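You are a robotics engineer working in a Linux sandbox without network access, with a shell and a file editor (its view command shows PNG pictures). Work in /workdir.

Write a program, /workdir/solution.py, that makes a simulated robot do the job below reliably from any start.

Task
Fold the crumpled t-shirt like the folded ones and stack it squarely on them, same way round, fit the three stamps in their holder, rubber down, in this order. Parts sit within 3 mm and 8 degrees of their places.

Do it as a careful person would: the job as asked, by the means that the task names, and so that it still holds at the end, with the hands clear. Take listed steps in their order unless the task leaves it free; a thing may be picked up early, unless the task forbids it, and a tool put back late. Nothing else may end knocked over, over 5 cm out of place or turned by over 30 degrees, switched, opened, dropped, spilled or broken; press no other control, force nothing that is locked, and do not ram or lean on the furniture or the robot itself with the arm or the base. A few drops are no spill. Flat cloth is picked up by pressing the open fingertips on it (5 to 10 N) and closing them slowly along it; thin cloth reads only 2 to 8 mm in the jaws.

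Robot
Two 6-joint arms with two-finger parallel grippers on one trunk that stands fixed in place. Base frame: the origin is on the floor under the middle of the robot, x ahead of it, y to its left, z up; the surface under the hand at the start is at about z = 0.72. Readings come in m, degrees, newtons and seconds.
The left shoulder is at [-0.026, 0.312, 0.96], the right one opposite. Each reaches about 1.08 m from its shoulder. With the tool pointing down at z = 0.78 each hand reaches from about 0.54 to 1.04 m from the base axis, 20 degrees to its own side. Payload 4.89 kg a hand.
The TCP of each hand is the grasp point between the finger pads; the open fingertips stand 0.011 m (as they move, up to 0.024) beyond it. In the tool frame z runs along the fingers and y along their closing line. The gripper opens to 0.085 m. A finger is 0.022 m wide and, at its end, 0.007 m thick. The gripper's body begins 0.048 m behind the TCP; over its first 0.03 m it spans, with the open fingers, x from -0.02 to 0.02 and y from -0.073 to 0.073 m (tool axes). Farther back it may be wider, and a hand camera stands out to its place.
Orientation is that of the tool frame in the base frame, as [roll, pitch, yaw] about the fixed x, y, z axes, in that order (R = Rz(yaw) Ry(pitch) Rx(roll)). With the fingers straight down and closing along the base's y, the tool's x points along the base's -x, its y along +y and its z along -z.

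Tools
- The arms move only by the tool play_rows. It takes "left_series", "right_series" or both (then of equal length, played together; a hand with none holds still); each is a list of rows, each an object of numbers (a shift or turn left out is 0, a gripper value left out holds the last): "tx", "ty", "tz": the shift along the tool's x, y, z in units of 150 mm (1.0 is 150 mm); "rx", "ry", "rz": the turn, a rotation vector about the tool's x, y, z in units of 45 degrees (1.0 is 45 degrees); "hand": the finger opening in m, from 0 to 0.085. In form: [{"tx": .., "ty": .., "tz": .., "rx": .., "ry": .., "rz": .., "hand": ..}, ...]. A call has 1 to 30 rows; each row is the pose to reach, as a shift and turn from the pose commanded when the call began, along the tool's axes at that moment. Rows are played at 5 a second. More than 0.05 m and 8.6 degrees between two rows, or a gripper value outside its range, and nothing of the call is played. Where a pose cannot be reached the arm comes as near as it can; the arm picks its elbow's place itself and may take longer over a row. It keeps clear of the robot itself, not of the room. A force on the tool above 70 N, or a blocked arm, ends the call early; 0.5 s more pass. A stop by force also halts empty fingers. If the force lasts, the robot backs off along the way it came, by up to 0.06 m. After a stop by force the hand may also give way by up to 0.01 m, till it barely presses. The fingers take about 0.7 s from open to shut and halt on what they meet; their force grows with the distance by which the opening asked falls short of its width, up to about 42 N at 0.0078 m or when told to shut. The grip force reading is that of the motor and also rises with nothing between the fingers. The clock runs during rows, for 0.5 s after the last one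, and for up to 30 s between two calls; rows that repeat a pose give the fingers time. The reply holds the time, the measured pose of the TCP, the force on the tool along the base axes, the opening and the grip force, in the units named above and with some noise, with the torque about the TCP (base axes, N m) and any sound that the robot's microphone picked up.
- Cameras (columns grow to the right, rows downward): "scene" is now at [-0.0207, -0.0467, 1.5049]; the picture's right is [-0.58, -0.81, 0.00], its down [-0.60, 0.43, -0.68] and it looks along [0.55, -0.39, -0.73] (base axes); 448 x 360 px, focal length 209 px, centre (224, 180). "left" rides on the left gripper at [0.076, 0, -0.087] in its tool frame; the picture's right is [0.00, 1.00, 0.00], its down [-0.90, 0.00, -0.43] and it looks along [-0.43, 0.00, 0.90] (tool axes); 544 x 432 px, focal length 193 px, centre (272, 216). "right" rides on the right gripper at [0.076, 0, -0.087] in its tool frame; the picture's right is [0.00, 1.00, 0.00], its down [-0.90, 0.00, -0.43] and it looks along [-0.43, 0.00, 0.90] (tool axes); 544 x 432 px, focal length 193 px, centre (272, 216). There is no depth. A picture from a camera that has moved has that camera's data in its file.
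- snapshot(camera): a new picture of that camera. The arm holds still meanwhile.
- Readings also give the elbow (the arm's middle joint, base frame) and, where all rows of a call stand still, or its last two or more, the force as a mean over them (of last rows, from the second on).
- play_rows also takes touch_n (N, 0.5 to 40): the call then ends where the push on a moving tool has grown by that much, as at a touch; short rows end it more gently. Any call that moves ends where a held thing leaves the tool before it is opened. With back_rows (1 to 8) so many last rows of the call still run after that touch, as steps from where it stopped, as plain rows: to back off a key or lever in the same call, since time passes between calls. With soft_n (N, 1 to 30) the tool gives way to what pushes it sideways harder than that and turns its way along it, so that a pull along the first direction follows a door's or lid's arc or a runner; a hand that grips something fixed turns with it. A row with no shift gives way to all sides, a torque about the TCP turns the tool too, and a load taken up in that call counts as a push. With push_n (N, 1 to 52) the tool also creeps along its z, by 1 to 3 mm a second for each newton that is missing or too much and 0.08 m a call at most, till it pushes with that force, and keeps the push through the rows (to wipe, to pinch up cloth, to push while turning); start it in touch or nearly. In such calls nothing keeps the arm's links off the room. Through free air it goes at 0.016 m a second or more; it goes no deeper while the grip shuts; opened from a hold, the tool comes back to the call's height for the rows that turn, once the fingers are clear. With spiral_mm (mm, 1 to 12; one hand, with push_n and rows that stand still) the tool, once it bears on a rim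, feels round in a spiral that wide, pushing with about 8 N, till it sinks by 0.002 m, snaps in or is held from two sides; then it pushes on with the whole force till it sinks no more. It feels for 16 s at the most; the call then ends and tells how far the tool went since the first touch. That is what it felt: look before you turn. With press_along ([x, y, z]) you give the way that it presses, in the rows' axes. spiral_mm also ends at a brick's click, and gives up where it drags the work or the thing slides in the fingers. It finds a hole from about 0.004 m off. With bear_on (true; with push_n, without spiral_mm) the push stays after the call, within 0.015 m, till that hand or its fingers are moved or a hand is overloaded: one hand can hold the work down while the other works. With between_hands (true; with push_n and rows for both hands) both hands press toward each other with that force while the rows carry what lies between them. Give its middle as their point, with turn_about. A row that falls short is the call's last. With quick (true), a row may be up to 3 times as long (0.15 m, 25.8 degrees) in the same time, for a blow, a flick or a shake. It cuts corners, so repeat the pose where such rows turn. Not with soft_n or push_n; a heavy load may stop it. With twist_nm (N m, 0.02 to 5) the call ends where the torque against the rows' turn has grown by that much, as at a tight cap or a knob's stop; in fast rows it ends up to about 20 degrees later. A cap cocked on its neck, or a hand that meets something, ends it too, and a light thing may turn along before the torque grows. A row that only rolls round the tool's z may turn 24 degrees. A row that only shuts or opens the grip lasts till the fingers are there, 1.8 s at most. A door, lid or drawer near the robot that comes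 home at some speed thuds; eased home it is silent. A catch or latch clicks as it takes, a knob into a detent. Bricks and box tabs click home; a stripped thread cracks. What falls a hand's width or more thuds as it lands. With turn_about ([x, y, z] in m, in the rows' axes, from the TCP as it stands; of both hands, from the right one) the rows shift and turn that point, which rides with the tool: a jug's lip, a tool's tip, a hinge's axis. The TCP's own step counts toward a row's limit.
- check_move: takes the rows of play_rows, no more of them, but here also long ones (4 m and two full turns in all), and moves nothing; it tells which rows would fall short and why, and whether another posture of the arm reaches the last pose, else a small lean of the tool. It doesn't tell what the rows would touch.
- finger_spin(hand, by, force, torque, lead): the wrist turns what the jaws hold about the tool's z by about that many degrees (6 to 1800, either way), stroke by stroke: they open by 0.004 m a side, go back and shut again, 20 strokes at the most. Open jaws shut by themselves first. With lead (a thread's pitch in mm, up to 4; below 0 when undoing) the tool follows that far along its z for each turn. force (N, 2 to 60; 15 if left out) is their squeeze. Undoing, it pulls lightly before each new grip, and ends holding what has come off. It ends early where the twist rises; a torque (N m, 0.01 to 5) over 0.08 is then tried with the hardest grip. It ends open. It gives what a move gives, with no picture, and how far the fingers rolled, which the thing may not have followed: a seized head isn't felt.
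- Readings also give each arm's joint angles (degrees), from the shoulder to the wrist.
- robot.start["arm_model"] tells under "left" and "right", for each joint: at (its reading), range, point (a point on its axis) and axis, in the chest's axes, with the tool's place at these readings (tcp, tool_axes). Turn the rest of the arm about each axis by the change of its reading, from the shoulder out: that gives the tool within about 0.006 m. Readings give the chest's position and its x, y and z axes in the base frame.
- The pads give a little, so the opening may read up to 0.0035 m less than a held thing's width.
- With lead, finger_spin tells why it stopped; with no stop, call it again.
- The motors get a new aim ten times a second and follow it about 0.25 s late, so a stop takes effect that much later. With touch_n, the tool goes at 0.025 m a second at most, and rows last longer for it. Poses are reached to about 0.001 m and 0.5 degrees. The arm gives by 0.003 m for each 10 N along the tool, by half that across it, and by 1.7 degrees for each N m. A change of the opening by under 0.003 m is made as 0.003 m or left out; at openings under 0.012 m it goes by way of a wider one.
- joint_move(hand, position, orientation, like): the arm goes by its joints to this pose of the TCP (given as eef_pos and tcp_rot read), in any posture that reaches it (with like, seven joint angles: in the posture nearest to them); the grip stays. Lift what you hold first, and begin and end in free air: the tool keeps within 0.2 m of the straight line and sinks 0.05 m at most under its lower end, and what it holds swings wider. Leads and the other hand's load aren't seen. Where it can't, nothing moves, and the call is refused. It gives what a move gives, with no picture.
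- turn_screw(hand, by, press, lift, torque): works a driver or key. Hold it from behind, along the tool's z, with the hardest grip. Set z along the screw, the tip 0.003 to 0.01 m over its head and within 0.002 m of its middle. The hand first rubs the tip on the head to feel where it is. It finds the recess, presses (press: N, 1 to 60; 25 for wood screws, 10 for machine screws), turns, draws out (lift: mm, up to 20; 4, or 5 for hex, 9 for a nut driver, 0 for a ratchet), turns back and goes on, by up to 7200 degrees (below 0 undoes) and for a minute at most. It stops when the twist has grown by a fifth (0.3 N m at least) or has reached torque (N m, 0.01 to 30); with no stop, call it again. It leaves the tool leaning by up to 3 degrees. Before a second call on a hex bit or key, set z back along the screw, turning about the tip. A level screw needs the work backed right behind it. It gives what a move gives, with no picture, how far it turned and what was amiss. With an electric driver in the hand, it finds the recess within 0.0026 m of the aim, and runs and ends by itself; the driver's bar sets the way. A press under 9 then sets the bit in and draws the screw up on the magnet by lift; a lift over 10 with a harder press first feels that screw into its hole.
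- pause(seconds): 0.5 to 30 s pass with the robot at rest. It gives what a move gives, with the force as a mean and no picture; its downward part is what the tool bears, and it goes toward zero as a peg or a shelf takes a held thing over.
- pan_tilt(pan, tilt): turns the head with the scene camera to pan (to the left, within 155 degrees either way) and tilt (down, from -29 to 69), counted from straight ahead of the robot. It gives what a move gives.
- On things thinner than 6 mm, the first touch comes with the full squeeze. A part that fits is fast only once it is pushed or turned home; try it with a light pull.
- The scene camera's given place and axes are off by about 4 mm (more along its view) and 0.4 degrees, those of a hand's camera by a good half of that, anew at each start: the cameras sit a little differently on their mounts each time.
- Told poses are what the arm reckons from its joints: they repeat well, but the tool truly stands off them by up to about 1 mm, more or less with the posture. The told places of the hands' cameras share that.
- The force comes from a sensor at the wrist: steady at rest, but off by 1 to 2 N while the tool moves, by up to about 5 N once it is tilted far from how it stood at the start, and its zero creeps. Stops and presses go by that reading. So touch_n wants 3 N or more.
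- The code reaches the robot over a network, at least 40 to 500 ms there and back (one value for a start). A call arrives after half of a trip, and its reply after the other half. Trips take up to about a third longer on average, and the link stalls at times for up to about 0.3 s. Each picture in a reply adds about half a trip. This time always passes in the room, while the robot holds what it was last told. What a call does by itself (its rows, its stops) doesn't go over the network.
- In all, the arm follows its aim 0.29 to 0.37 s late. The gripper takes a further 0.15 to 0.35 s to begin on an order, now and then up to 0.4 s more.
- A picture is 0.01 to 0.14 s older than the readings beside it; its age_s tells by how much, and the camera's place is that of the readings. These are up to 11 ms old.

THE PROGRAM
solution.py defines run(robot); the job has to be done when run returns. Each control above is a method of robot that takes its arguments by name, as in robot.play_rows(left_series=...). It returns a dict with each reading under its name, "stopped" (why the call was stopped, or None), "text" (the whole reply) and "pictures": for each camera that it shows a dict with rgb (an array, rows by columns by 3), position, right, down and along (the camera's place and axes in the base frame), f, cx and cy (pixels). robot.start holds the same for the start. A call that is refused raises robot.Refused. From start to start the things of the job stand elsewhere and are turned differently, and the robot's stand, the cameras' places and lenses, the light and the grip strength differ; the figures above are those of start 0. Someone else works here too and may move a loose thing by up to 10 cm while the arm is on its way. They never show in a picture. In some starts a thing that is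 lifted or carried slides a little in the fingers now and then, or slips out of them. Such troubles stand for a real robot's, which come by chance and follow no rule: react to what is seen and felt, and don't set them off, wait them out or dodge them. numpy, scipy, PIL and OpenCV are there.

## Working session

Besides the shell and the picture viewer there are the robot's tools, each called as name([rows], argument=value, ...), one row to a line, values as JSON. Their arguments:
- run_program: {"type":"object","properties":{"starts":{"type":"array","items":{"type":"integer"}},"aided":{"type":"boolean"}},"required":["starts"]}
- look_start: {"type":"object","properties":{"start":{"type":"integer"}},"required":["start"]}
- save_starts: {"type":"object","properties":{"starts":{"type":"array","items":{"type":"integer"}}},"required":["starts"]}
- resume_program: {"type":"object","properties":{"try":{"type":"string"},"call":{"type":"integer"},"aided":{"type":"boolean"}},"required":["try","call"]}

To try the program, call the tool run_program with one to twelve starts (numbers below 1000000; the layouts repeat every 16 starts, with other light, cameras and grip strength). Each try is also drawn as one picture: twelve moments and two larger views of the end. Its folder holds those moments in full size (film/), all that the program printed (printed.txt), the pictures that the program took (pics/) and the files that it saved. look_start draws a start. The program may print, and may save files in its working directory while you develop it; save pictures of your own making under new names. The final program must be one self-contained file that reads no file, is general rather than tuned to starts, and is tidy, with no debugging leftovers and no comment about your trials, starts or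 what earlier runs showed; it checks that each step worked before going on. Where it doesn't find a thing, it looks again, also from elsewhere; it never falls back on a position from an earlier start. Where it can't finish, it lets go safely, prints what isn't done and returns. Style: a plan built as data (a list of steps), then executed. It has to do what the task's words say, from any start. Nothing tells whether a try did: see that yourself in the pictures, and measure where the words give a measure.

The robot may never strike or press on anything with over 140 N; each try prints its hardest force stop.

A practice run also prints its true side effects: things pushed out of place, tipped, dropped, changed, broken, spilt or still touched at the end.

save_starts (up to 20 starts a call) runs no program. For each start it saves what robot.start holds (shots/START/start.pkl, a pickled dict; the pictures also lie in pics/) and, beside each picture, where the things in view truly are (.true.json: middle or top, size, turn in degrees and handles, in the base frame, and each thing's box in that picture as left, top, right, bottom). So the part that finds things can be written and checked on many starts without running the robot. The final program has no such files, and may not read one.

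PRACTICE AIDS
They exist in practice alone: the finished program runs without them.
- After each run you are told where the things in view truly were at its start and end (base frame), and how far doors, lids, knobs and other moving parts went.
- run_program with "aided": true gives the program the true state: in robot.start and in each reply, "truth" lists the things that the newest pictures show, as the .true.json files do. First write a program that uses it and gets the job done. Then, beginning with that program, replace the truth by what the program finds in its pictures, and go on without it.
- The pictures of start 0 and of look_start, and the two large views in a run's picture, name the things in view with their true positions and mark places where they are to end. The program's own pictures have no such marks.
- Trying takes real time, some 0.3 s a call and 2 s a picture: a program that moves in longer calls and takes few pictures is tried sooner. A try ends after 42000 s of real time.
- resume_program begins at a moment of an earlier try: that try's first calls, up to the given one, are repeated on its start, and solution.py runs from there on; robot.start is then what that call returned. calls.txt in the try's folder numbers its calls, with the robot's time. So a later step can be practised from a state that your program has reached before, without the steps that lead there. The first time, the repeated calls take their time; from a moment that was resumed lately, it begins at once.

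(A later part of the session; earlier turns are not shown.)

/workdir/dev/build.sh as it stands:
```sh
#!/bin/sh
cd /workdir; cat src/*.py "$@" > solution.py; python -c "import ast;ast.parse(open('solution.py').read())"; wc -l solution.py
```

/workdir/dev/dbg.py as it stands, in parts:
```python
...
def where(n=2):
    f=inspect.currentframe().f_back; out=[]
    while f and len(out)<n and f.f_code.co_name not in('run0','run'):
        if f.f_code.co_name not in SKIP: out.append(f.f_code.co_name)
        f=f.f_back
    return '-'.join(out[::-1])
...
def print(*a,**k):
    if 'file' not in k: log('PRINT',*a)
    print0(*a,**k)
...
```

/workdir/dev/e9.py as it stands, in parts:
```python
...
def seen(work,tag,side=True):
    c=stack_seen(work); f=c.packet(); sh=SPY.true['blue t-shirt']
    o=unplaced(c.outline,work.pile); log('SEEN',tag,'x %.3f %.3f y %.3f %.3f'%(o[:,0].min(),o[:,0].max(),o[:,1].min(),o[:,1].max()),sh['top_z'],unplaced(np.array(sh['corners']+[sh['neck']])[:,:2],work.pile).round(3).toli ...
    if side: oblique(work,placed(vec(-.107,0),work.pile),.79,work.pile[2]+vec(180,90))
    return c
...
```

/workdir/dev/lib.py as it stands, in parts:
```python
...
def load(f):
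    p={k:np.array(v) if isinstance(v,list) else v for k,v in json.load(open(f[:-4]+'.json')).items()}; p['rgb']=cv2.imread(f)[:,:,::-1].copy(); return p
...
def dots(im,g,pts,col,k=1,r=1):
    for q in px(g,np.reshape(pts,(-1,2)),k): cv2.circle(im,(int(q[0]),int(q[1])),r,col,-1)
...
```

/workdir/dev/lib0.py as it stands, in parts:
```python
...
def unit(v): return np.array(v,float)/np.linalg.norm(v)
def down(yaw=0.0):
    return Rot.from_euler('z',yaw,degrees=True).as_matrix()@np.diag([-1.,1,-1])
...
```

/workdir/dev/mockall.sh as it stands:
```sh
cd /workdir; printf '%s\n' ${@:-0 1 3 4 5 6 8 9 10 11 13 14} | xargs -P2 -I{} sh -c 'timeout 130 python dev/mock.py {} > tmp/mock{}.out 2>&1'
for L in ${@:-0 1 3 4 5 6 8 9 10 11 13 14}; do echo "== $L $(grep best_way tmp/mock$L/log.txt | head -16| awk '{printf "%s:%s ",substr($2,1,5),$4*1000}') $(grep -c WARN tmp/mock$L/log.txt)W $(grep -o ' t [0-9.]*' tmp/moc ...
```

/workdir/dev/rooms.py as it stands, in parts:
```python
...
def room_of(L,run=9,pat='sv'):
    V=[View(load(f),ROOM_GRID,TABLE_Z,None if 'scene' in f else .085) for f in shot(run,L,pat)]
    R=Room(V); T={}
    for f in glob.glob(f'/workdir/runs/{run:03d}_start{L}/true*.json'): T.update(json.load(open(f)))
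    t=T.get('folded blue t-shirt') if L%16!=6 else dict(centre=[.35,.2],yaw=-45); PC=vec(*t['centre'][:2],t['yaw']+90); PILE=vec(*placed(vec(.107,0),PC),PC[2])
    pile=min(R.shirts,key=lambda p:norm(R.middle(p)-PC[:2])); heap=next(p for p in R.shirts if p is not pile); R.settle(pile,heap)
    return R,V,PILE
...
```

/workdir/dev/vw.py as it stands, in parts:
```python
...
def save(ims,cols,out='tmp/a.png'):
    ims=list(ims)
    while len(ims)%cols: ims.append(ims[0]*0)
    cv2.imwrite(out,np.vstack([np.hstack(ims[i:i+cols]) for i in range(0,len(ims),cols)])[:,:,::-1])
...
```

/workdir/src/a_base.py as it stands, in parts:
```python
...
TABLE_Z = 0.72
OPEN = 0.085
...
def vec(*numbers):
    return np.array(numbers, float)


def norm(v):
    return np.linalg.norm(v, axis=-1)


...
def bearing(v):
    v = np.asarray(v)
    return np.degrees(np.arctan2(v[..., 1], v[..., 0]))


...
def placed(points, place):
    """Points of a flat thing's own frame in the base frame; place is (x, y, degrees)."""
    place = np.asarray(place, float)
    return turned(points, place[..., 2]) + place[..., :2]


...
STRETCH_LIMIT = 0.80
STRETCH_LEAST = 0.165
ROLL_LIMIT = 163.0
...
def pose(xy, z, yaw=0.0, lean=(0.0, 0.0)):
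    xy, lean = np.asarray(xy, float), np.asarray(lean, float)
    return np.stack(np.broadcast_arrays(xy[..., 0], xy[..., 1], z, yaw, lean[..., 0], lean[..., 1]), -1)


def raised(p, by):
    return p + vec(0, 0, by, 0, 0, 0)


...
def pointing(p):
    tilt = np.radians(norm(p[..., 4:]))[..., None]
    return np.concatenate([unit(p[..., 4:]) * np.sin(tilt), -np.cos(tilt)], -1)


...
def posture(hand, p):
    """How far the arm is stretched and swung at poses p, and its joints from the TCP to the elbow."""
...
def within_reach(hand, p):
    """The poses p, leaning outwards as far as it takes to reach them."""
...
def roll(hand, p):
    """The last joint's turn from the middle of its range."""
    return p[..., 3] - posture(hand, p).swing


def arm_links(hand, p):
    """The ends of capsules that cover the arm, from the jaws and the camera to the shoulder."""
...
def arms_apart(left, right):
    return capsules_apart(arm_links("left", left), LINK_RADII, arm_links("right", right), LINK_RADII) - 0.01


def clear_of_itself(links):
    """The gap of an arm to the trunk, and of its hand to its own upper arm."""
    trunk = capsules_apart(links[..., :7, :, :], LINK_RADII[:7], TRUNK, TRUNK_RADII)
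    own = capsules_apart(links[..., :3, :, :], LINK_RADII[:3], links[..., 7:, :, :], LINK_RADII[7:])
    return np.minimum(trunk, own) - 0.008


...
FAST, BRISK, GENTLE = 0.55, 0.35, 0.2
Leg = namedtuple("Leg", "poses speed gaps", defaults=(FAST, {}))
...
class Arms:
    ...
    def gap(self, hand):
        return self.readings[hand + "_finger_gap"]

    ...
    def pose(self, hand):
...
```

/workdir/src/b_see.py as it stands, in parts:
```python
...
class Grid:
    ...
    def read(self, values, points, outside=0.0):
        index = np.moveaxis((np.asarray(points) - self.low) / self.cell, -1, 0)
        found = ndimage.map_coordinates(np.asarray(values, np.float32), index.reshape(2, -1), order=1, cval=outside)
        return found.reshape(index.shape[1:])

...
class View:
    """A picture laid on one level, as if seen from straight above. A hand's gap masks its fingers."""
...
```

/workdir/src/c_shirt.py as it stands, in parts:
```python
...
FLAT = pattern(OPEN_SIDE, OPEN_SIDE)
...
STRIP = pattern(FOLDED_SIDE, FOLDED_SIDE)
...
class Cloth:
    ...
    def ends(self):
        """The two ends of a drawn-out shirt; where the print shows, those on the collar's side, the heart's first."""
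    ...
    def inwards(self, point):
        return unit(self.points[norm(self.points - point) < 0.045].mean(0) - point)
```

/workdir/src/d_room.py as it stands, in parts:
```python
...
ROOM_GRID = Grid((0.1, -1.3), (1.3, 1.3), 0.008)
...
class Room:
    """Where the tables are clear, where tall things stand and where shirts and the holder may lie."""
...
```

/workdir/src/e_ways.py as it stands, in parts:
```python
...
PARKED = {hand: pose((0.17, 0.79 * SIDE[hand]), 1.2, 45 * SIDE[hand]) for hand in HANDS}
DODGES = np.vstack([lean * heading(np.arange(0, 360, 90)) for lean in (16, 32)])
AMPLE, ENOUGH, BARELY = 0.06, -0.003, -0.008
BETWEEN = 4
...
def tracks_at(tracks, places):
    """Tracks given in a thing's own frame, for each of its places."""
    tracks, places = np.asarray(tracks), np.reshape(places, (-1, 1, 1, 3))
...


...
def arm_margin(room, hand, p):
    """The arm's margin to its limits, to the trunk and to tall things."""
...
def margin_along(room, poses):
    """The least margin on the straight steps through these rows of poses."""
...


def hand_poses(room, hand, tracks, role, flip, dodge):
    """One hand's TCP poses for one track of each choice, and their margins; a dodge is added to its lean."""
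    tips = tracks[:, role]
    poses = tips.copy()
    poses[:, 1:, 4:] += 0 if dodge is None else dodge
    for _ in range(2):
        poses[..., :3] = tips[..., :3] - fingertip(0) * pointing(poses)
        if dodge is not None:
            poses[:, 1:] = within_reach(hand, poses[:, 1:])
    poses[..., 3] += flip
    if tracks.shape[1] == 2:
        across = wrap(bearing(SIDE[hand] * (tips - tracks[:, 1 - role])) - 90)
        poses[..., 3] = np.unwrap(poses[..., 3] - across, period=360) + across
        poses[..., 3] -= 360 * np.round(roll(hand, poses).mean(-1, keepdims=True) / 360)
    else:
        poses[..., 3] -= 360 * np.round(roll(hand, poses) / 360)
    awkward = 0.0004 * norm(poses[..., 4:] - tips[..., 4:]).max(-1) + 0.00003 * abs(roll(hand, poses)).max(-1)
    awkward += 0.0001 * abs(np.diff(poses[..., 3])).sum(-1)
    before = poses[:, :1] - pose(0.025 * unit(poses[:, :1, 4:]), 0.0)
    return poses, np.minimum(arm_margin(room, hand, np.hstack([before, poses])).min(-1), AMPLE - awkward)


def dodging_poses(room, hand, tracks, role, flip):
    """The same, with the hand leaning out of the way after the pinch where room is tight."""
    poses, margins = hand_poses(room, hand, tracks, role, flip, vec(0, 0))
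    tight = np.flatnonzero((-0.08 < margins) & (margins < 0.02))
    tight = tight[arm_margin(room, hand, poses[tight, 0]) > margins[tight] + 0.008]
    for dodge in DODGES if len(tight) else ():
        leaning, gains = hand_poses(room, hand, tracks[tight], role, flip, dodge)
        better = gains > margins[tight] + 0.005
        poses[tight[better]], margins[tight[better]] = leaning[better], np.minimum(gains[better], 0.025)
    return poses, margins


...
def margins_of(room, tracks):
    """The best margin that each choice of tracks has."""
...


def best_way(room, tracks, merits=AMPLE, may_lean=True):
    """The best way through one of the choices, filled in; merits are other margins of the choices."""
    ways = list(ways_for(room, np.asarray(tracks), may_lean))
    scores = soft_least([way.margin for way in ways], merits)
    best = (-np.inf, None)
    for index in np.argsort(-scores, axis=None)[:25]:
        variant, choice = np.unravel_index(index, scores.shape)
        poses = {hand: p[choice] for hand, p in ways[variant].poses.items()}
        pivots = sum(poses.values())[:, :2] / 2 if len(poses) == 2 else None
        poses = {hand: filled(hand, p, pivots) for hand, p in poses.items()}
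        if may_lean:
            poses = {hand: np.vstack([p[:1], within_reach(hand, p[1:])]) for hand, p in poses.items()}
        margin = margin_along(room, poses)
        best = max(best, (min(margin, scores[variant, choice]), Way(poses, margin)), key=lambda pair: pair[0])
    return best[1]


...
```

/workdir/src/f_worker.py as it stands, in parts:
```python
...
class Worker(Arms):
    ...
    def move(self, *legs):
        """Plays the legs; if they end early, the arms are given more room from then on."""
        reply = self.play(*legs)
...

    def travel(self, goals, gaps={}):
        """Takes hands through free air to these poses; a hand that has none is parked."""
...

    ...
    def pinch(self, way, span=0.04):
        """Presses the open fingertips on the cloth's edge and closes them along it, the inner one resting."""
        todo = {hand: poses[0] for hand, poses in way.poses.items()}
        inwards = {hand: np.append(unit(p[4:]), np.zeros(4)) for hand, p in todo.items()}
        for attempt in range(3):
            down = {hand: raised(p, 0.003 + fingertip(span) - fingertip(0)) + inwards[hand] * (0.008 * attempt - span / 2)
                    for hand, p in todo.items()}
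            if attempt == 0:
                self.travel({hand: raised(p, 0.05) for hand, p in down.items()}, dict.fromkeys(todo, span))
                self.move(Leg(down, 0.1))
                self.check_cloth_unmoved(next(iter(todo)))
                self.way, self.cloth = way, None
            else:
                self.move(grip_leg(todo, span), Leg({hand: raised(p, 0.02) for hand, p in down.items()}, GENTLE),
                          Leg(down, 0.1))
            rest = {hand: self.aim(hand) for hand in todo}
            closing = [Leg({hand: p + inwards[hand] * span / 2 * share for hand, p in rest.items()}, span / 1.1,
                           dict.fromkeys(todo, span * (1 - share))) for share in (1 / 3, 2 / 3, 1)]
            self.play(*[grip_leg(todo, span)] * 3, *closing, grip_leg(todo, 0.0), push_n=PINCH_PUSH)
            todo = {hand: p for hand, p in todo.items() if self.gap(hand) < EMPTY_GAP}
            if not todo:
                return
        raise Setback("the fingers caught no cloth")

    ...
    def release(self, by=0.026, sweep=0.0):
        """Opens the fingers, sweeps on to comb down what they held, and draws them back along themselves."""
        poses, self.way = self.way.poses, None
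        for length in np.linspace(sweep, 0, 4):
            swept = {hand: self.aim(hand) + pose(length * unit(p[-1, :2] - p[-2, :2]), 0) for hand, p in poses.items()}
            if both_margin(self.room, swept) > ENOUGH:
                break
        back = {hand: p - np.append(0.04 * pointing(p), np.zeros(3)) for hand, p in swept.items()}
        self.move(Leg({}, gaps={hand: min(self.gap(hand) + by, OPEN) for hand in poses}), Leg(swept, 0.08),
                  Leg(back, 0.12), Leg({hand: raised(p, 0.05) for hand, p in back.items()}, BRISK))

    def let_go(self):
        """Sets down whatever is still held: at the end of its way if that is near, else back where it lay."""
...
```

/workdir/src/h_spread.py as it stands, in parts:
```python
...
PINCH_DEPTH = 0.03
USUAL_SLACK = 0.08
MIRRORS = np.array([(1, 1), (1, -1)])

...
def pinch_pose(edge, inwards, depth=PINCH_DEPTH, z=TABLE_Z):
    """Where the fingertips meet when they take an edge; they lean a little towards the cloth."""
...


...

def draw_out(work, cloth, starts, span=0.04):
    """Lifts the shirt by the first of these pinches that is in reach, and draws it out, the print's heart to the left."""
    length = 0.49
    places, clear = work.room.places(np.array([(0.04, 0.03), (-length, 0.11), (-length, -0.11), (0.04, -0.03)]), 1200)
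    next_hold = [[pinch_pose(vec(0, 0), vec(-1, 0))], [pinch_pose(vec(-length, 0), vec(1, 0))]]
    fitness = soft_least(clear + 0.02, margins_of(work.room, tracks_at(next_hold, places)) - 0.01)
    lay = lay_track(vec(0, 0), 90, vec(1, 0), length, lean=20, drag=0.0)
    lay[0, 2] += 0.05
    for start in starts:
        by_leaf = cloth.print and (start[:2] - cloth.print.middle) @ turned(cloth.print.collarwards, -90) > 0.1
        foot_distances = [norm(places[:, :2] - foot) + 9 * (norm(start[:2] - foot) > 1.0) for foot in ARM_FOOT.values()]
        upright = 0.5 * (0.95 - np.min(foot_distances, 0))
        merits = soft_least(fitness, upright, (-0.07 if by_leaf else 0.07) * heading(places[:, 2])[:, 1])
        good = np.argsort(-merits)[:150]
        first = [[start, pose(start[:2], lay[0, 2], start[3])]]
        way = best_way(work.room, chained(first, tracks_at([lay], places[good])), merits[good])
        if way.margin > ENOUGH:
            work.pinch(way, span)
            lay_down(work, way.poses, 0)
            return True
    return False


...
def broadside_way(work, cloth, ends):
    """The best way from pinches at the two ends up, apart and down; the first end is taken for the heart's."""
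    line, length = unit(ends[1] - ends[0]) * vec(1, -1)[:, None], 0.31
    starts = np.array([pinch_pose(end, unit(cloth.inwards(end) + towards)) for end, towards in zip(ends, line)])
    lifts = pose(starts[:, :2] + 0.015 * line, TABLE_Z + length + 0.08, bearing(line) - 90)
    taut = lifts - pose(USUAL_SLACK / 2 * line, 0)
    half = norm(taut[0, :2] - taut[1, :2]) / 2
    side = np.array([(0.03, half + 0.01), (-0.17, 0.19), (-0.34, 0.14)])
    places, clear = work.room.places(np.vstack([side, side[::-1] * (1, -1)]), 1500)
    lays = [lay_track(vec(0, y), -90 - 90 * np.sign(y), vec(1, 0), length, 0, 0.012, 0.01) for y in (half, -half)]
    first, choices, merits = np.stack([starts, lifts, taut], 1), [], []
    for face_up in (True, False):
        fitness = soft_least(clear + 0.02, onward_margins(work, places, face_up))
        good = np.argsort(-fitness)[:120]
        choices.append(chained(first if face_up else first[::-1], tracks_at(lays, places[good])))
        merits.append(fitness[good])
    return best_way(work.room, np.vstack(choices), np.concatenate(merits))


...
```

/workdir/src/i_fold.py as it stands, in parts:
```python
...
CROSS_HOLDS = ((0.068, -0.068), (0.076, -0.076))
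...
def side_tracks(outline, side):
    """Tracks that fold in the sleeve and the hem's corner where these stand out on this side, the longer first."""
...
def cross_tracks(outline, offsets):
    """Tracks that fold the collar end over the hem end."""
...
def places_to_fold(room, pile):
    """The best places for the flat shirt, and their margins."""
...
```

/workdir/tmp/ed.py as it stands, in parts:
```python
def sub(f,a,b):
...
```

```bash
cd /workdir && for L in 1 13 14; do grep -E 'places_to_fold|folding_margins|lay_flat best_way|find \[.BODY' tmp/mock$L/log.txt | head -12 | cut -c1-230; echo; done; grep -B2 -A1 WARN tmp/mock0/log.txt | head -12 | cut -c1-200;  grep -B2 -A1 WARN tmp/mock8/log.txt | head -12 | cut -c1-200
```

```text
  # places_to_fold folding_margins 0.017 cpu 12.5
  # survey places_to_fold [   0.275    0.103 -170.   ] [ 0.005 -0.005] cpu 20.5
  # lay_flat best_way 0.022 rtall@6.0:22,rself@0.0:42 {'left': ([0.43, 0.32, 0.75, 60.39], [0.65, 0.3, 0.75, 100.0, -9.85, -1.74]), 'right': ([0.31, 0.11, 0.75, 60.39], [0.69, 0.06, 0.75, 100.0, -9.85, -17.74])} cpu 0.6
  # back_of find ['BODY'] 1.00 [   0.279    0.106 -169.773] area 1.00 print False cpu 1.8
  # lies_ready folding_margins -0.038 cpu 0.7
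  # back_of find ['BODY'] 1.00 [   0.279    0.106 -169.773] area 1.00 print False cpu 1.9
  # lay_flat best_way -0.037 rtall@0.0:-37,rfar@1.0:28 {'right': ([0.69, 0.05, 0.75, 100.44], [0.69, 0.05, 0.75, 100.0, -9.85, -1.74]), 'left': ([0.65, 0.3, 0.75, -79.56], [0.65, 0.3, 0.75, -80.0, -9.85, -1.74])} cpu 0.8
  # lay_flat best_way 0.004 lnear@6.0:4,rfar@3.0:30 {'right': ([0.36, 0.01, 0.75, 123.06], [0.36, 0.01, 0.75, 122.97, 9.85, 1.74]), 'left': ([0.33, 0.23, 0.75, -102.88], [0.32, 0.22, 0.75, -102.97, 9.85, 1.74])} cpu 0.8
  # back_of find ['BODY'] 1.00 [ 0.727  0.182 10.006] area 1.00 print False cpu 1.8
  # lies_ready folding_margins -0.022 cpu 0.6
  # back_of find ['BODY'] 1.00 [ 0.727  0.182 10.006] area 1.00 print False cpu 1.8
  # lay_flat best_way -0.023 apart@5.0:-23,lnear@0.0:12 {'left': ([0.32, 0.24, 0.75, 99.21], [0.7, 0.24, 0.75, -30.0, -5.0, -8.66]), 'right': ([0.36, -0.01, 0.75, 99.21], [0.48, 0.36, 0.76, -30.0, -0.23, 0.13])} cpu 0.5

  # places_to_fold folding_margins 0.011 cpu 10.8
  # survey places_to_fold [   0.332    0.163 -160.   ] [-0.003 -0.012] cpu 13.4
  # lay_flat best_way 0.014 lself@1.5:16,rfar@1.0:23 {'left': ([0.42, 0.36, 0.75, 60.4], [0.58, 0.39, 0.75, 120.0, -8.66, -37.0]), 'right': ([0.29, 0.14, 0.75, 60.4], [0.7, 0.16, 0.75, 120.0, 13.53, -16.81])} cpu 0.4
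  # back_of find ['BODY'] 1.00 [   0.295    0.082 -151.405] area 1.00 print False cpu 1.5
  # lies_ready folding_margins -0.008 cpu 0.5
  # back_of find ['BODY'] 1.00 [   0.295    0.082 -151.405] area 1.00 print False cpu 1.4
  # lay_flat best_way -0.031 rtall@0.0:-31,rfar@1.0:26 {'right': ([0.71, 0.17, 0.75, 118.7], [0.73, 0.18, 0.75, 110.0, 6.6, -3.42]), 'left': ([0.58, 0.38, 0.75, -61.3], [0.65, 0.42, 0.75, -70.0, -9.4, -3.42])} cpu 0.5
  # lay_flat best_way 0.019 lnear@0.0:19,rfar@3.0:38 {'right': ([0.41, 0.01, 0.75, 142.86], [0.41, 0.08, 0.75, 132.97, 9.4, 3.42]), 'left': ([0.3, 0.21, 0.75, 96.91], [0.34, 0.28, 0.75, 87.03, 9.4, 19.42])} cpu 0.5
  # back_of find ['BODY'] 1.00 [ 0.75   0.314 19.494] area 0.99 print False cpu 1.4
  # lies_ready folding_margins -0.200 cpu 0.3
  # back_of find ['BODY'] 1.00 [ 0.75   0.314 19.494] area 0.99 print False cpu 1.1
  # lay_flat best_way -0.085 apart@3.5:-85,rself@3.5:-7 {'left': ([0.33, 0.3, 0.75, 110.08], [0.73, 0.2, 0.75, -70.0, -9.4, -3.42]), 'right': ([0.42, 0.06, 0.75, 110.08], [0.63, 0.42, 0.75, -70.0, 31.96, 33.76])} cpu 0.4

  # places_to_fold folding_margins 0.021 cpu 12.6
  # survey places_to_fold [   0.3      0.051 -160.   ] [-0.002 -0.011] cpu 18.2
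  # lay_flat best_way 0.013 rtall@5.2:13,apart@1.0:46 {'left': ([0.46, 0.27, 0.75, 50.53], [0.63, 0.28, 0.75, 100.0, -9.85, -1.74]), 'right': ([0.3, 0.08, 0.75, 50.53], [0.67, 0.04, 0.75, 100.0, -9.85, -17.74])} cpu 0.3
  # back_of find ['BODY'] 1.00 [   0.263    0.091 -169.912] area 1.00 print False cpu 1.0
  # lies_ready folding_margins -0.039 cpu 0.4
  # back_of find ['BODY'] 1.00 [   0.263    0.091 -169.912] area 1.00 print False cpu 1.1
  # lay_flat best_way -0.100 apart@0.0:-100,rfar@0.0:3 {'left': ([0.68, 0.04, 0.75, 99.81], [0.72, 0.08, 0.75, 110.0, -9.4, -35.42]), 'right': ([0.63, 0.28, 0.75, 99.81], [0.63, 0.3, 0.75, 110.0, -0.1, 8.35])} cpu 0.3
  # lay_flat best_way 0.021 lnear@0.0:21,rfar@2.0:31 {'right': ([0.35, -0.01, 0.75, 123.24], [0.4, -0.03, 0.75, 132.97, 9.4, 3.42]), 'left': ([0.31, 0.21, 0.75, -102.71], [0.32, 0.18, 0.75, -92.97, 9.4, 3.42])} cpu 0.4
  # back_of find ['BODY'] 1.00 [ 0.732  0.207 19.799] area 0.98 print False cpu 1.7
  # lies_ready folding_margins -0.002 cpu 0.6
  # shirt_as find ['BODY'] 1.00 [ 0.732  0.207 19.799] area 0.98 print False cpu 0.3
  # shirt_as find ['BODY'] 0.73 [ 0.732  0.211 21.   ] area 0.77 print False cpu 0.3

  # shirt_as find ['STRIP'] 0.97 [   0.379    0.209 -155.081] area 0.63 print False cpu 0.4
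  # fold_over best_way 0.001 rfar@0.0:1,apart@0.0:29 {'left': ([0.72, 0.46, 0.75, 19.58], [0.75, 0.39, 0.76, 19.58, -10.06, 28.26]), 'right': ([0.52, 0.37, 0.75, 19.58], [0.53, 0.32, 0.76, 19.58, -10.
WARN margin right 17 [ 0.513  0.384  0.797 19.584  1.006 -2.826] -0.01594322116462843 -0.01594322116462843
WARN right 17 [ 0.513  0.384  0.797 19.584  1.006 -2.826] 0.8259432211646285 -33.31064996327984
73 pinch left=18 right=18 real 0 t 143.0  l [0.716, 0.4762, 0.7973] F[0.0, 0.0, 0.0] g0.04/0.0 r [0.5135, 0.3841, 0.7973] F[0.0, 0.0, 0.0] g0.04/0.1
WARN margin right 0 [ 0.513  0.384  0.788 19.584  1.006 -2.826] -0.015055994991189148 -0.015055994991189148
WARN right 0 [ 0.513  0.384  0.788 19.584  1.006 -2.826] 0.8250559949911892 -33.31064996327984
WARN margin right 1 [ 0.513  0.384  0.771 19.584  1.006 -2.826] -0.01372602139960799 -0.01372602139960799
WARN right 1 [ 0.513  0.384  0.771 19.584  1.006 -2.826] 0.823726021399608 -33.31064996327984
WARN margin right 2 [ 0.513  0.384  0.753 19.584  1.006 -2.826] -0.012748942716489964 -0.012748942716489964
WARN right 2 [ 0.513  0.384  0.753 19.584  1.006 -2.826] 0.82274894271649 -33.31064996327984
WARN margin right 3 [ 0.513  0.384  0.747 19.584  1.006 -2.826] -0.012494790112379084 -0.012494790112379084
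43 carry left=13 right=13 real 0 t 73.2  l [0.2219, 0.102, 1.194] F[0.0, 0.0, 0.0] g0.004/0.2 r [0.3074, -0.1263, 1.1931] F[0.0, 0.0, 0.0] g0.004/0.0
44 lay_down left=13 right=13 real 0 t 76.8  l [0.6487, 0.2573, 0.7546] F[0.0, 0.0, 0.0] g0.004/0.2 r [0.7341, 0.0289, 0.7533] F[0.0, 0.0, 0.0] g0.004/0.0
WARN right 3 [  0.764   0.042   0.761 -70.     -9.397 -19.42 ] 0.8159310831185765 -97.74511984323917
WARN margin right 4 [  0.767   0.049   0.78  -70.     -9.397 -19.42 ] -0.014323235647798138 -0.014323235647798138
WARN right 4 [  0.767   0.049   0.78  -70.     -9.397 -19.42 ] 0.8243232356477982 -98.03107447681276
WARN margin right 5 [  0.769   0.052   0.819 -70.     -9.397 -19.42 ] -0.022476422846926192 -0.022476422846926192
WARN right 5 [  0.769   0.052   0.819 -70.     -9.397 -19.42 ] 0.8324764228469262 -98.18185581423478
WARN margin right 6 [  0.769   0.052   0.841 -70.     -9.397 -19.42 ] -0.02567789991583136 -0.02567789991583136
WARN right 6 [  0.769   0.052   0.841 -70.     -9.397 -19.42 ] 0.8356778999158314 -98.18185581423478
45 release left=7 right=7 real 0 t 79.2  l [0.6834, 0.2699, 0.844] F[0.0, 0.0, 0.0] g0.03/0.2 r [0.7687, 0.0524, 0.8405] F[0.0, 0.0, 0.0] g0.03/0.0
WARN margin right 3 [  0.779  -0.139   0.964 -66.891   2.701  -9.72 ] -0.02515548874437809 0.10134835711110957
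WARN margin right 4 [  0.785  -0.241   0.982 -65.23    2.496  -8.982] -0.022214016048084345 0.12508671377439728
```

```bash
cd /workdir && cat dev/rooms.py; cat > tmp/fm.py <<'E'
exec(open('/workdir/dev/lib.py').read())
L=int(sys.argv[1]); pl=vec(*map(float,sys.argv[2:5]))
SV=sorted(glob.glob(f'/workdir/runs/009_start{L}/s*sv*.png')); room=Room([View(load(f),ROOM_GRID,TABLE_Z,None if 'scene' in f else .085) for f in SV])
def why(room,poses):
    P={**PARKED,**poses}; T={'apart':arms_apart(P['left'],P['right'])}
    for h,p in poses.items():
        st=posture(h,p).stretch; m=arm_margin(room,h,p)
        T.update({h[0]+'far':STRETCH_LIMIT+.01-st,h[0]+'near':st-STRETCH_LEAST,h[0]+'roll':.002*(ROLL_LIMIT-abs(roll(h,p))),h[0]+'self':clear_of_itself(arm_links(h,p)),h[0]+'tall':np.where(m<arm_margin(None,h,p),m,1.)})
    return ','.join('%s@%.1f:%.0f'%(k,T[k].argmin()/BETWEEN,T[k].min()*1000) for k in sorted(T,key=lambda k:T[k].min())[:3])
for d in (vec(0,0,0),vec(.004,.003,0),vec(-.01,0,0),vec(.01,0,0),vec(0,.01,0),vec(0,-.01,0),vec(0,0,5),vec(0,0,-5)):
    p=pl+d; out=[]
    for tr in [cross_tracks(STRIP[0],h) for h in CROSS_HOLDS]+[side_tracks(FLAT[0],s) for s in (1,-1)]+[[t] for s in (1,-1) for t in side_tracks(FLAT[0],s)]:
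        out.append(margins_of(room,tracks_at(tr,p))[0])
    w=best_way(room,tracks_at(cross_tracks(STRIP[0],CROSS_HOLDS[0]),p))
    print(p,(np.array(out)*1000).round(),why(room,w.poses),{h:q[-1,4:].round() for h,q in w.poses.items()})
E
python tmp/fm.py 1 .275 .103 -170; python tmp/fm.py 14 .263 .091 -170;  python tmp/fm.py 13 .295 .082 -151
```

```text
exec(open('/workdir/dev/lib.py').read())
HEAPS={0:(.462,-.886),1:(.362,-.058),2:(.385,-.039),3:(.429,-.774),4:(.363,-.822),5:(.376,-.895),6:(.852,-.318),7:(.39,-.868),8:(.392,-.117),9:(.364,-.062),10:(.344,-.027),11:(.424,-.176),12:(.462,-.009),13:(.355,-.019),14:(.41,-.075),15:(.326,-.047)}
def room_of(L,run=9,pat='sv'):
    V=[View(load(f),ROOM_GRID,TABLE_Z,None if 'scene' in f else .085) for f in shot(run,L,pat)]
    R=Room(V); T={}
    for f in glob.glob(f'/workdir/runs/{run:03d}_start{L}/true*.json'): T.update(json.load(open(f)))
    t=T.get('folded blue t-shirt') if L%16!=6 else dict(centre=[.35,.2],yaw=-45); PC=vec(*t['centre'][:2],t['yaw']+90); PILE=vec(*placed(vec(.107,0),PC),PC[2])
    pile=min(R.shirts,key=lambda p:norm(R.middle(p)-PC[:2])); heap=next(p for p in R.shirts if p is not pile); R.settle(pile,heap)
    return R,V,PILE
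def room_pic(R,V):
    w=sum(v.seen for v in V); im=sum(v.rgb*v.seen[...,None] for v in V)/np.maximum(w,1)[...,None]
    im[R.tall_distance<0]=im[R.tall_distance<0]*.5+(120,0,0); im[(R.clear_depth>0)&(R.clear_depth<.012)]=(0,255,0)
    return up(im,2)
[   0.275    0.103 -170.   ] [ 15. -27.  36.  24.  48.  51.  23.  51.] rtall@4.0:23,rfar@4.0:32,apart@1.0:33 {'right': array([-12.,  -9.]), 'left': array([-14.,  -9.])}
[   0.279    0.106 -170.   ] [-39.  16.  37.  26.  50.  51.  25.  51.] apart@1.0:-39,ltall@4.0:40,rfar@3.0:46 {'right': array([ -1., -16.]), 'left': array([-14.,  -9.])}
[   0.265    0.103 -170.   ] [-39. -27.  32.  20.  41.  51.  17.  51.] apart@1.0:-39,rfar@3.0:33,lnear@0.0:39 {'right': array([ -4., -19.]), 'left': array([-14.,  -9.])}
[   0.285    0.103 -170.   ] [-39. -27.  39.  28.  51.  51.  28.  51.] apart@1.0:-39,ltall@4.0:37,rfar@3.0:44 {'right': array([ -0., -16.]), 'left': array([-14.,  -9.])}
[   0.275    0.113 -170.   ] [-39.  12.  35.  24.  45.  51.  22.  51.] apart@1.0:-39,ltall@4.0:39,lnear@0.0:39 {'right': array([ -1., -16.]), 'left': array([-14.,  -9.])}
[   0.275    0.093 -170.   ] [-39. -27.  37.  25.  51.  51.  24.  51.] apart@1.0:-39,rfar@3.0:33,ltall@4.0:51 {'right': array([ -4., -19.]), 'left': array([-14.,  -9.])}
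[   0.275    0.103 -165.   ] [16. 14. 30. 14. 34. 51.  9. 51.] rtall@3.8:28,lnear@0.0:41,ltall@4.0:43 {'right': array([-0.,  2.]), 'left': array([-13., -10.])}
[   0.275    0.103 -175.   ] [-48. -34.  33.  33.  51.  38.  35.  51.] apart@1.0:-48,rfar@3.0:31,rtall@4.0:31 {'right': array([ -8., -21.]), 'left': array([-14.,  -7.])}
[   0.263    0.091 -170.   ] [-39.  12.  33.  19.  45.  51.  18.  51.] apart@1.0:-39,rfar@3.0:43,lself@0.0:44 {'right': array([ -4., -19.]), 'left': array([-14.,  -9.])}
[   0.267    0.094 -170.   ] [-39.  11.  34.  21.  46.  51.  20.  51.] apart@1.0:-39,rfar@3.0:38,lnear@0.0:48 {'right': array([ -4., -19.]), 'left': array([-14.,  -9.])}
[   0.253    0.091 -170.   ] [  5. -27.  29.  15.  37.  51.  13.  51.] rtall@4.0:25,rfar@4.0:32,apart@1.0:33 {'right': array([-16., -13.]), 'left': array([-14.,  -9.])}
[   0.273    0.091 -170.   ] [-39. -27.  36.  24.  51.  51.  23.  51.] apart@1.0:-39,rfar@3.0:36,ltall@4.0:49 {'right': array([ -4., -19.]), 'left': array([-14.,  -9.])}
[   0.263    0.101 -170.   ] [-39. -27.  32.  19.  40.  51.  17.  51.] apart@1.0:-39,rfar@3.0:36,lnear@0.0:40 {'right': array([ -4., -19.]), 'left': array([-14.,  -9.])}
[   0.263    0.081 -170.   ] [-39. -27.  34.  20.  48.  50.  19.  51.] apart@1.0:-39,rfar@3.0:26,lself@0.0:44 {'right': array([ -8., -22.]), 'left': array([-14.,  -9.])}
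[   0.263    0.091 -165.   ] [11. 11. 27.  8. 30. 51.  5. 51.] rtall@4.0:30,lself@0.0:38,lnear@0.0:42 {'right': array([-16.,   2.]), 'left': array([-13., -10.])}
[   0.263    0.091 -175.   ] [ 13. -34.  24.  29.  51.  26.  30.  51.] rtall@4.0:25,apart@1.0:31,lself@0.0:50 {'right': array([-15., -11.]), 'left': array([-14.,  -7.])}
[   0.295    0.082 -151.   ] [ -6.   5.  12.  -8.  12.  51. -12.  51.] apart@2.5:-7,rtall@4.0:32,rfar@3.0:34 {'right': array([12., -5.]), 'left': array([-10., -13.])}
[   0.299    0.085 -151.   ] [ -6.   5.   9.  -6.   9.  51. -11.  51.] apart@2.5:-7,rfar@3.0:30,rtall@4.0:35 {'right': array([12., -5.]), 'left': array([-10., -13.])}
[   0.285    0.082 -151.   ] [ -6.   4.  17. -13.  22.  51. -18.  51.] apart@2.5:-6,rfar@4.0:36,lself@0.0:45 {'right': array([ 8., -9.]), 'left': array([-10., -13.])}
[   0.305    0.082 -151.   ] [-6.  6.  2. -3.  3. 51. -7. 51.] apart@2.5:-5,rfar@2.0:29,rtall@4.0:32 {'right': array([12., -5.]), 'left': array([-10., -13.])}
[   0.295    0.092 -151.   ] [ 19.   5.  14.  -9.  13.  51. -16.  51.] rtall@3.5:16,lnear@0.0:49,apart@0.2:49 {'right': array([16., -2.]), 'left': array([-10., -13.])}
[   0.295    0.072 -151.   ] [ -6.   5.  11.  -7.  11.  51. -10.  51.] apart@2.5:-7,rfar@4.0:37,lself@0.0:55 {'right': array([ 8., -9.]), 'left': array([-10., -13.])}
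[   0.295    0.082 -146.   ] [ -1.  17.   1. -21.   2.  51. -25.  51.] apart@1.8:2,rfar@3.0:39,lself@0.0:50 {'right': array([14., -2.]), 'left': array([ -9., -13.])}
[   0.295    0.082 -156.   ] [-12.   0.  20.   4.  21.  51.   1.  51.] apart@2.5:-14,rtall@4.0:12,rfar@3.0:31 {'right': array([ 9., -8.]), 'left': array([-11., -12.])}
```

```bash
cd /workdir && python - <<'E'
exec(open('/workdir/tmp/ed.py').read())
sub('src/e_ways.py','''    for dodge in DODGES if len(tight) else ():
        leaning, gains = hand_poses(room, hand, tracks[tight], role, flip, dodge)
''','''    outwards = tracks[tight, role, -1, :2] - tracks[tight, role - 1, -1, :2]
    for dodge in DODGES if len(tight) else ():
        leaning, gains = hand_poses(room, hand, tracks[tight], role, flip, dodge)
        if tracks.shape[1] == 2:
            gains = np.minimum(gains, norm(outwards) - 0.11 - 0.0042 * unit(outwards) @ dodge)
''')
sub('src/e_ways.py','''    before = poses[:, :1] - pose(0.025 * unit(poses[:, :1, 4:]), 0.0)
    return poses, np.minimum(arm_margin(room, hand, np.hstack([before, poses])).min(-1), AMPLE - awkward)
''','''    return poses, np.minimum(arm_margin(room, hand, with_approach(poses)).min(-1), AMPLE - awkward)
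''')
sub('src/e_ways.py','''def hand_poses(''','''def with_approach(poses):
    """The poses of a track, after that from which its pinch begins."""
    first = poses[..., :1, :]
    return np.concatenate([first + pose(-0.02 * unit(first[..., 4:]), 0.02), poses], -2)


def hand_poses(''')
sub('src/e_ways.py','''        margin = margin_along(room, poses)
        best = max(best, (min(''','''        margin = margin_along(room, {hand: with_approach(p) for hand, p in poses.items()})
        best = max(best, (min(''')
sub('src/f_worker.py','''        back = {hand: p - np.append(0.04 * pointing(p), np.zeros(3)) for hand, p in swept.items()}
        self.move(Leg({}, gaps={hand: min(self.gap(hand) + by, OPEN) for hand in poses}), Leg(swept, 0.08),
                  Leg(back, 0.12), Leg({hand: raised(p, 0.05) for hand, p in back.items()}, BRISK))
''','''        back = {hand: p - np.append(0.04 * pointing(p), np.zeros(3)) for hand, p in swept.items()}
        self.move(Leg({}, gaps={hand: min(self.gap(hand) + by, OPEN) for hand in poses}), Leg(swept, 0.08),
                  *(Leg({hand: within_reach(hand, raised(p, up)) for hand, p in back.items()}, speed)
                    for up, speed in ((0, 0.12), (0.05, BRISK))))
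''')
sub('src/f_worker.py','''                self.travel({hand: raised(p, 0.05) for hand, p in down.items()}, dict.fromkeys(todo, span))''','''                self.travel({hand: within_reach(hand, raised(p, 0.05)) for hand, p in down.items()},
                            dict.fromkeys(todo, span))''')
sub('src/h_spread.py','''    next_hold = [[pinch_pose(vec(0, 0), vec(-1, 0))], [pinch_pose(vec(-length, 0), vec(1, 0))]]
''','''    next_hold = lifted_ends(np.array([pinch_pose(vec(0, 0), vec(-1, 0)), pinch_pose(vec(-length, 0), vec(1, 0))]))
''')
sub('src/h_spread.py','''        upright = 0.5 * (0.95 - np.min(foot_distances, 0))
''','''        upright = 0.2 * (1.15 - np.min(foot_distances, 0))
''')
sub('src/h_spread.py','''    line, length = unit(ends[1] - ends[0]) * vec(1, -1)[:, None], 0.31
    starts = np.array([pinch_pose(end, unit(cloth.inwards(end) + towards)) for end, towards in zip(ends, line)])
    lifts = pose(starts[:, :2] + 0.015 * line, TABLE_Z + length + 0.08, bearing(line) - 90)
    taut = lifts - pose(USUAL_SLACK / 2 * line, 0)
    half = norm(taut[0, :2] - taut[1, :2]) / 2
''','''    first = lifted_ends(np.array([pinch_pose(end, unit(cloth.inwards(end) + unit(far - end)))
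                                  for end, far in (ends, ends[::-1])]))
    half = norm(first[0, -1, :2] - first[1, -1, :2]) / 2
''')
sub('src/h_spread.py','''vec(1, 0), length, 0, 0.012, 0.01) for y in (half, -half)]
    first, choices, merits = np.stack([starts, lifts, taut], 1), [], []
''','''vec(1, 0), DROP, 0, 0.012, 0.01) for y in (half, -half)]
    choices, merits = [], []
''')
sub('src/h_spread.py','USUAL_SLACK = 0.08\n','DROP, USUAL_SLACK = 0.31, 0.08\n')
sub('src/h_spread.py','''def draw_out(''','''def lifted_ends(starts):
    """Tracks from pinches at the two ends of a drawn-out shirt up, and apart till it is taut."""
    line = unit(starts[::-1, :2] - starts[:, :2])
    lifts = pose(starts[:, :2] + 0.015 * line, TABLE_Z + DROP + 0.08, bearing(line) - 90)
    return np.stack([starts, lifts, lifts - pose(USUAL_SLACK / 2 * line, 0)], 1)


def draw_out(''')
E
sh dev/build.sh dev/dbg.py; python tmp/fm.py 1 .275 .103 -170 | cut -c1-120;  timeout 500 sh dev/mockall.sh 0 1 3 4 5 6 8 9 10 11 13 14
```

```text
1771 solution.py
[   0.275    0.103 -170.   ] [ 7.  0. 36. 23. 48. 51. 22. 51.] rtall@4.0:8,ltall@4.0:45,lnear@0.0:47 {'right': array([-1
[   0.279    0.106 -170.   ] [11.  4. 37. 25. 50. 51. 24. 51.] rtall@4.0:13,ltall@4.0:40,lnear@0.0:48 {'right': array([-
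[   0.265    0.103 -170.   ] [ 2. -5. 32. 19. 41. 51. 16. 51.] rtall@4.0:4,lnear@0.0:39,lself@0.0:46 {'right': array([-1
[   0.285    0.103 -170.   ] [11.  5. 39. 27. 51. 51. 27. 51.] rtall@3.8:14,ltall@4.0:37,rfar@4.0:48 {'right': array([-1
[   0.275    0.113 -170.   ] [13.  6. 35. 23. 45. 51. 21. 51.] rtall@4.0:17,ltall@4.0:39,lnear@0.0:39 {'right': array([-
[   0.275    0.093 -170.   ] [-1. -7. 37. 23. 51. 51. 23. 51.] rtall@4.0:0,apart@0.0:49,ltall@4.0:51 {'right': array([-1
[   0.275    0.103 -165.   ] [11. 14. 30. 12. 34. 51.  9. 51.] rtall@4.0:14,rfar@4.0:31,lnear@0.0:41 {'right': array([-1
[   0.275    0.103 -175.   ] [-25. -21.  36.  31.  51.  42.  36.  51.] rtall@4.0:-25,apart@0.0:49,lnear@0.0:54 {'right':
== 0 draw_:33 broad:33 lay_f:28 fold_:33 fold_:-63 fold_:91 fold_:-37 fold_:62 fold_:33 carry:59 way_t:105 way_t:118 way_t:109  0W  t 279.8
== 1 draw_:53 broad:31 lay_f:22 fold_:35 fold_:14 fold_:18 carry:41 way_t:116 way_t:119 way_t:104  0W  t 261.2
== 3 draw_:24 broad:29 lay_f:41 fold_:42 fold_:-42 fold_:70 fold_:-13 fold_:85 fold_:33 carry:61 way_t:123 way_t:91 way_t:75  0W  t 275.8
== 4 draw_:26 broad:-11 broad:-39 draw_:43 broad:27 lay_f:34 fold_:44 fold_:-29 fold_:37 fold_:-16 fold_:86 fold_:37 carry:65 way_t:135 way_t:111 way_t:62  0W  t 298.2
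== 5 draw_:21 broad:28 lay_f:38 fold_:42 fold_:-42 fold_:70 fold_:-13 fold_:62 fold_:34 carry:60 way_t:78 way_t:89 way_t:66  0W  t 278.0
== 6 draw_:30 broad:22 lay_f:33 fold_:71 fold_:7 fold_:-4 fold_:5 carry:40 way_t:61 way_t:103 way_t:75  0W  t 257.2
== 8 draw_:70 broad:15 lay_f:29 fold_:24 fold_:23 fold_:35 carry:41 way_t:124 way_t:116 way_t:73  0W  t 254.2
== 9 draw_:74 broad:44 lay_f:21 fold_:7 fold_:-4 fold_:-4 fold_:7 carry:64 way_t:90 way_t:90 way_t:81  0W  t 262.0
== 10 draw_:74 broad:27 lay_f:9 fold_:31 fold_:18 fold_:11 carry:53 way_t:53 way_t:123 way_t:78  0W  t 258.6
== 11 draw_:63 broad:31 lay_f:35 fold_:48 fold_:34 fold_:36 carry:40 way_t:125 way_t:89 way_t:106  0W  t 255.4
== 13 draw_:52 broad:45 lay_f:14 lay_f:-31 lay_f:9 lay_f:-76 lay_f:-56 draw_:25 broad:2 lay_f:14 lay_f:-31 lay_f:9 lay_f:-76 lay_f:-56 draw_:19 broad:7  0W  t 441.6
== 14 draw_:71 broad:51 lay_f:17 fold_:28 fold_:19 fold_:4 carry:83 way_t:119 way_t:90 way_t:74  0W  t 261.4
```

```bash
cd /workdir && cat > tmp/rp.py <<'E'
exec(open('/workdir/dev/rooms.py').read())
ims=[]
for L in map(int,sys.argv[1:]):
    R,V,P=room_of(L); pl,fit=places_to_fold(R,P); im=up(np.zeros((1,1,3))); 
    w=sum(v.seen for v in V); im=sum(v.rgb*v.seen[...,None] for v in V)/np.maximum(w,1)[...,None]
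    im[R.tall_distance<0]=im[R.tall_distance<0]*.5+(120,0,0); im[(R.clear_depth>0)&(R.clear_depth<.008)]=(0,255,0); im=up(im,5)
    for k,col in ((0,(255,0,0)),(5,(0,0,255)),(len(pl)-1,(0,0,0))): dots(im,R.grid,placed(FLAT[0],pl[k]),col,5,1)
    print(L,len(pl)); print(np.column_stack([pl,fit*1000])[:14].round(3))
    ims.append(im[100:760,330:1000].copy())
save(ims,3)
E
python tmp/rp.py 13 9 10 && echo ok
```

```text
13 23
[[   0.316    0.179 -160.     -10.824]
 [   0.284    0.147 -160.     -11.7  ]
 [   0.3      0.163 -160.     -11.84 ]
 [   0.3      0.066 -150.     -12.2  ]
 [   0.316    0.098 -150.     -12.317]
 [   0.316    0.082 -150.     -12.858]
 [   0.3      0.082 -150.     -13.899]
 [   0.3      0.05  -150.     -14.479]
 [   0.3      0.131 -160.     -15.139]
 [   0.332    0.163 -160.     -15.497]
 [   0.316    0.147 -160.     -15.614]
 [   0.316    0.066 -150.     -16.045]
 [   0.3      0.098 -150.     -16.102]
 [   0.284    0.05  -150.     -16.385]]Traceback (most recent call last):
  File "/workdir/tmp/rp.py", line 7, in <module>
    for k,col in ((0,(255,0,0)),(5,(0,0,255)),(len(pl)-1,(0,0,0))): dots(im,R.grid,placed(FLAT[0],pl[k]),col,5,1)
                                                                                                  ~~^^^
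IndexError: index 5 is out of bounds for axis 0 with size 4
```

```bash
cd /workdir && sed -i 's/((0,(255,0,0)),(5,(0,0,255))/((0,(255,0,0)),(min(3,len(pl)-1),(0,0,255))/' tmp/rp.py && python tmp/rp.py 13 9 10 | tail -22 && echo ok
```

```text
 [   0.3      0.098 -150.     -16.102]
 [   0.284    0.05  -150.     -16.385]]
9 4
[[   0.3      0.05  -150.     -11.131]
 [   0.316    0.115 -160.     -20.699]
 [   0.273   -0.029 -140.     -20.713]
 [   0.273   -0.045 -140.     -20.905]]
10 49
[[   0.259    0.119 -170.      -4.449]
 [   0.291    0.135 -170.      -4.728]
 [   0.284    0.115 -160.      -5.498]
 [   0.284    0.083 -160.      -6.79 ]
 [   0.394   -0.012 -120.      -6.956]
 [   0.275    0.119 -170.      -7.351]
 [   0.3      0.147 -160.      -7.886]
 [   0.268    0.035 -160.      -8.282]
 [   0.284    0.067 -160.      -8.283]
 [   0.3      0.131 -160.      -8.3  ]
 [   0.378   -0.012 -120.      -8.413]
 [   0.284    0.099 -160.      -8.442]
 [   0.268    0.051 -160.      -8.703]
 [   0.268    0.067 -160.      -8.793]]
ok
```

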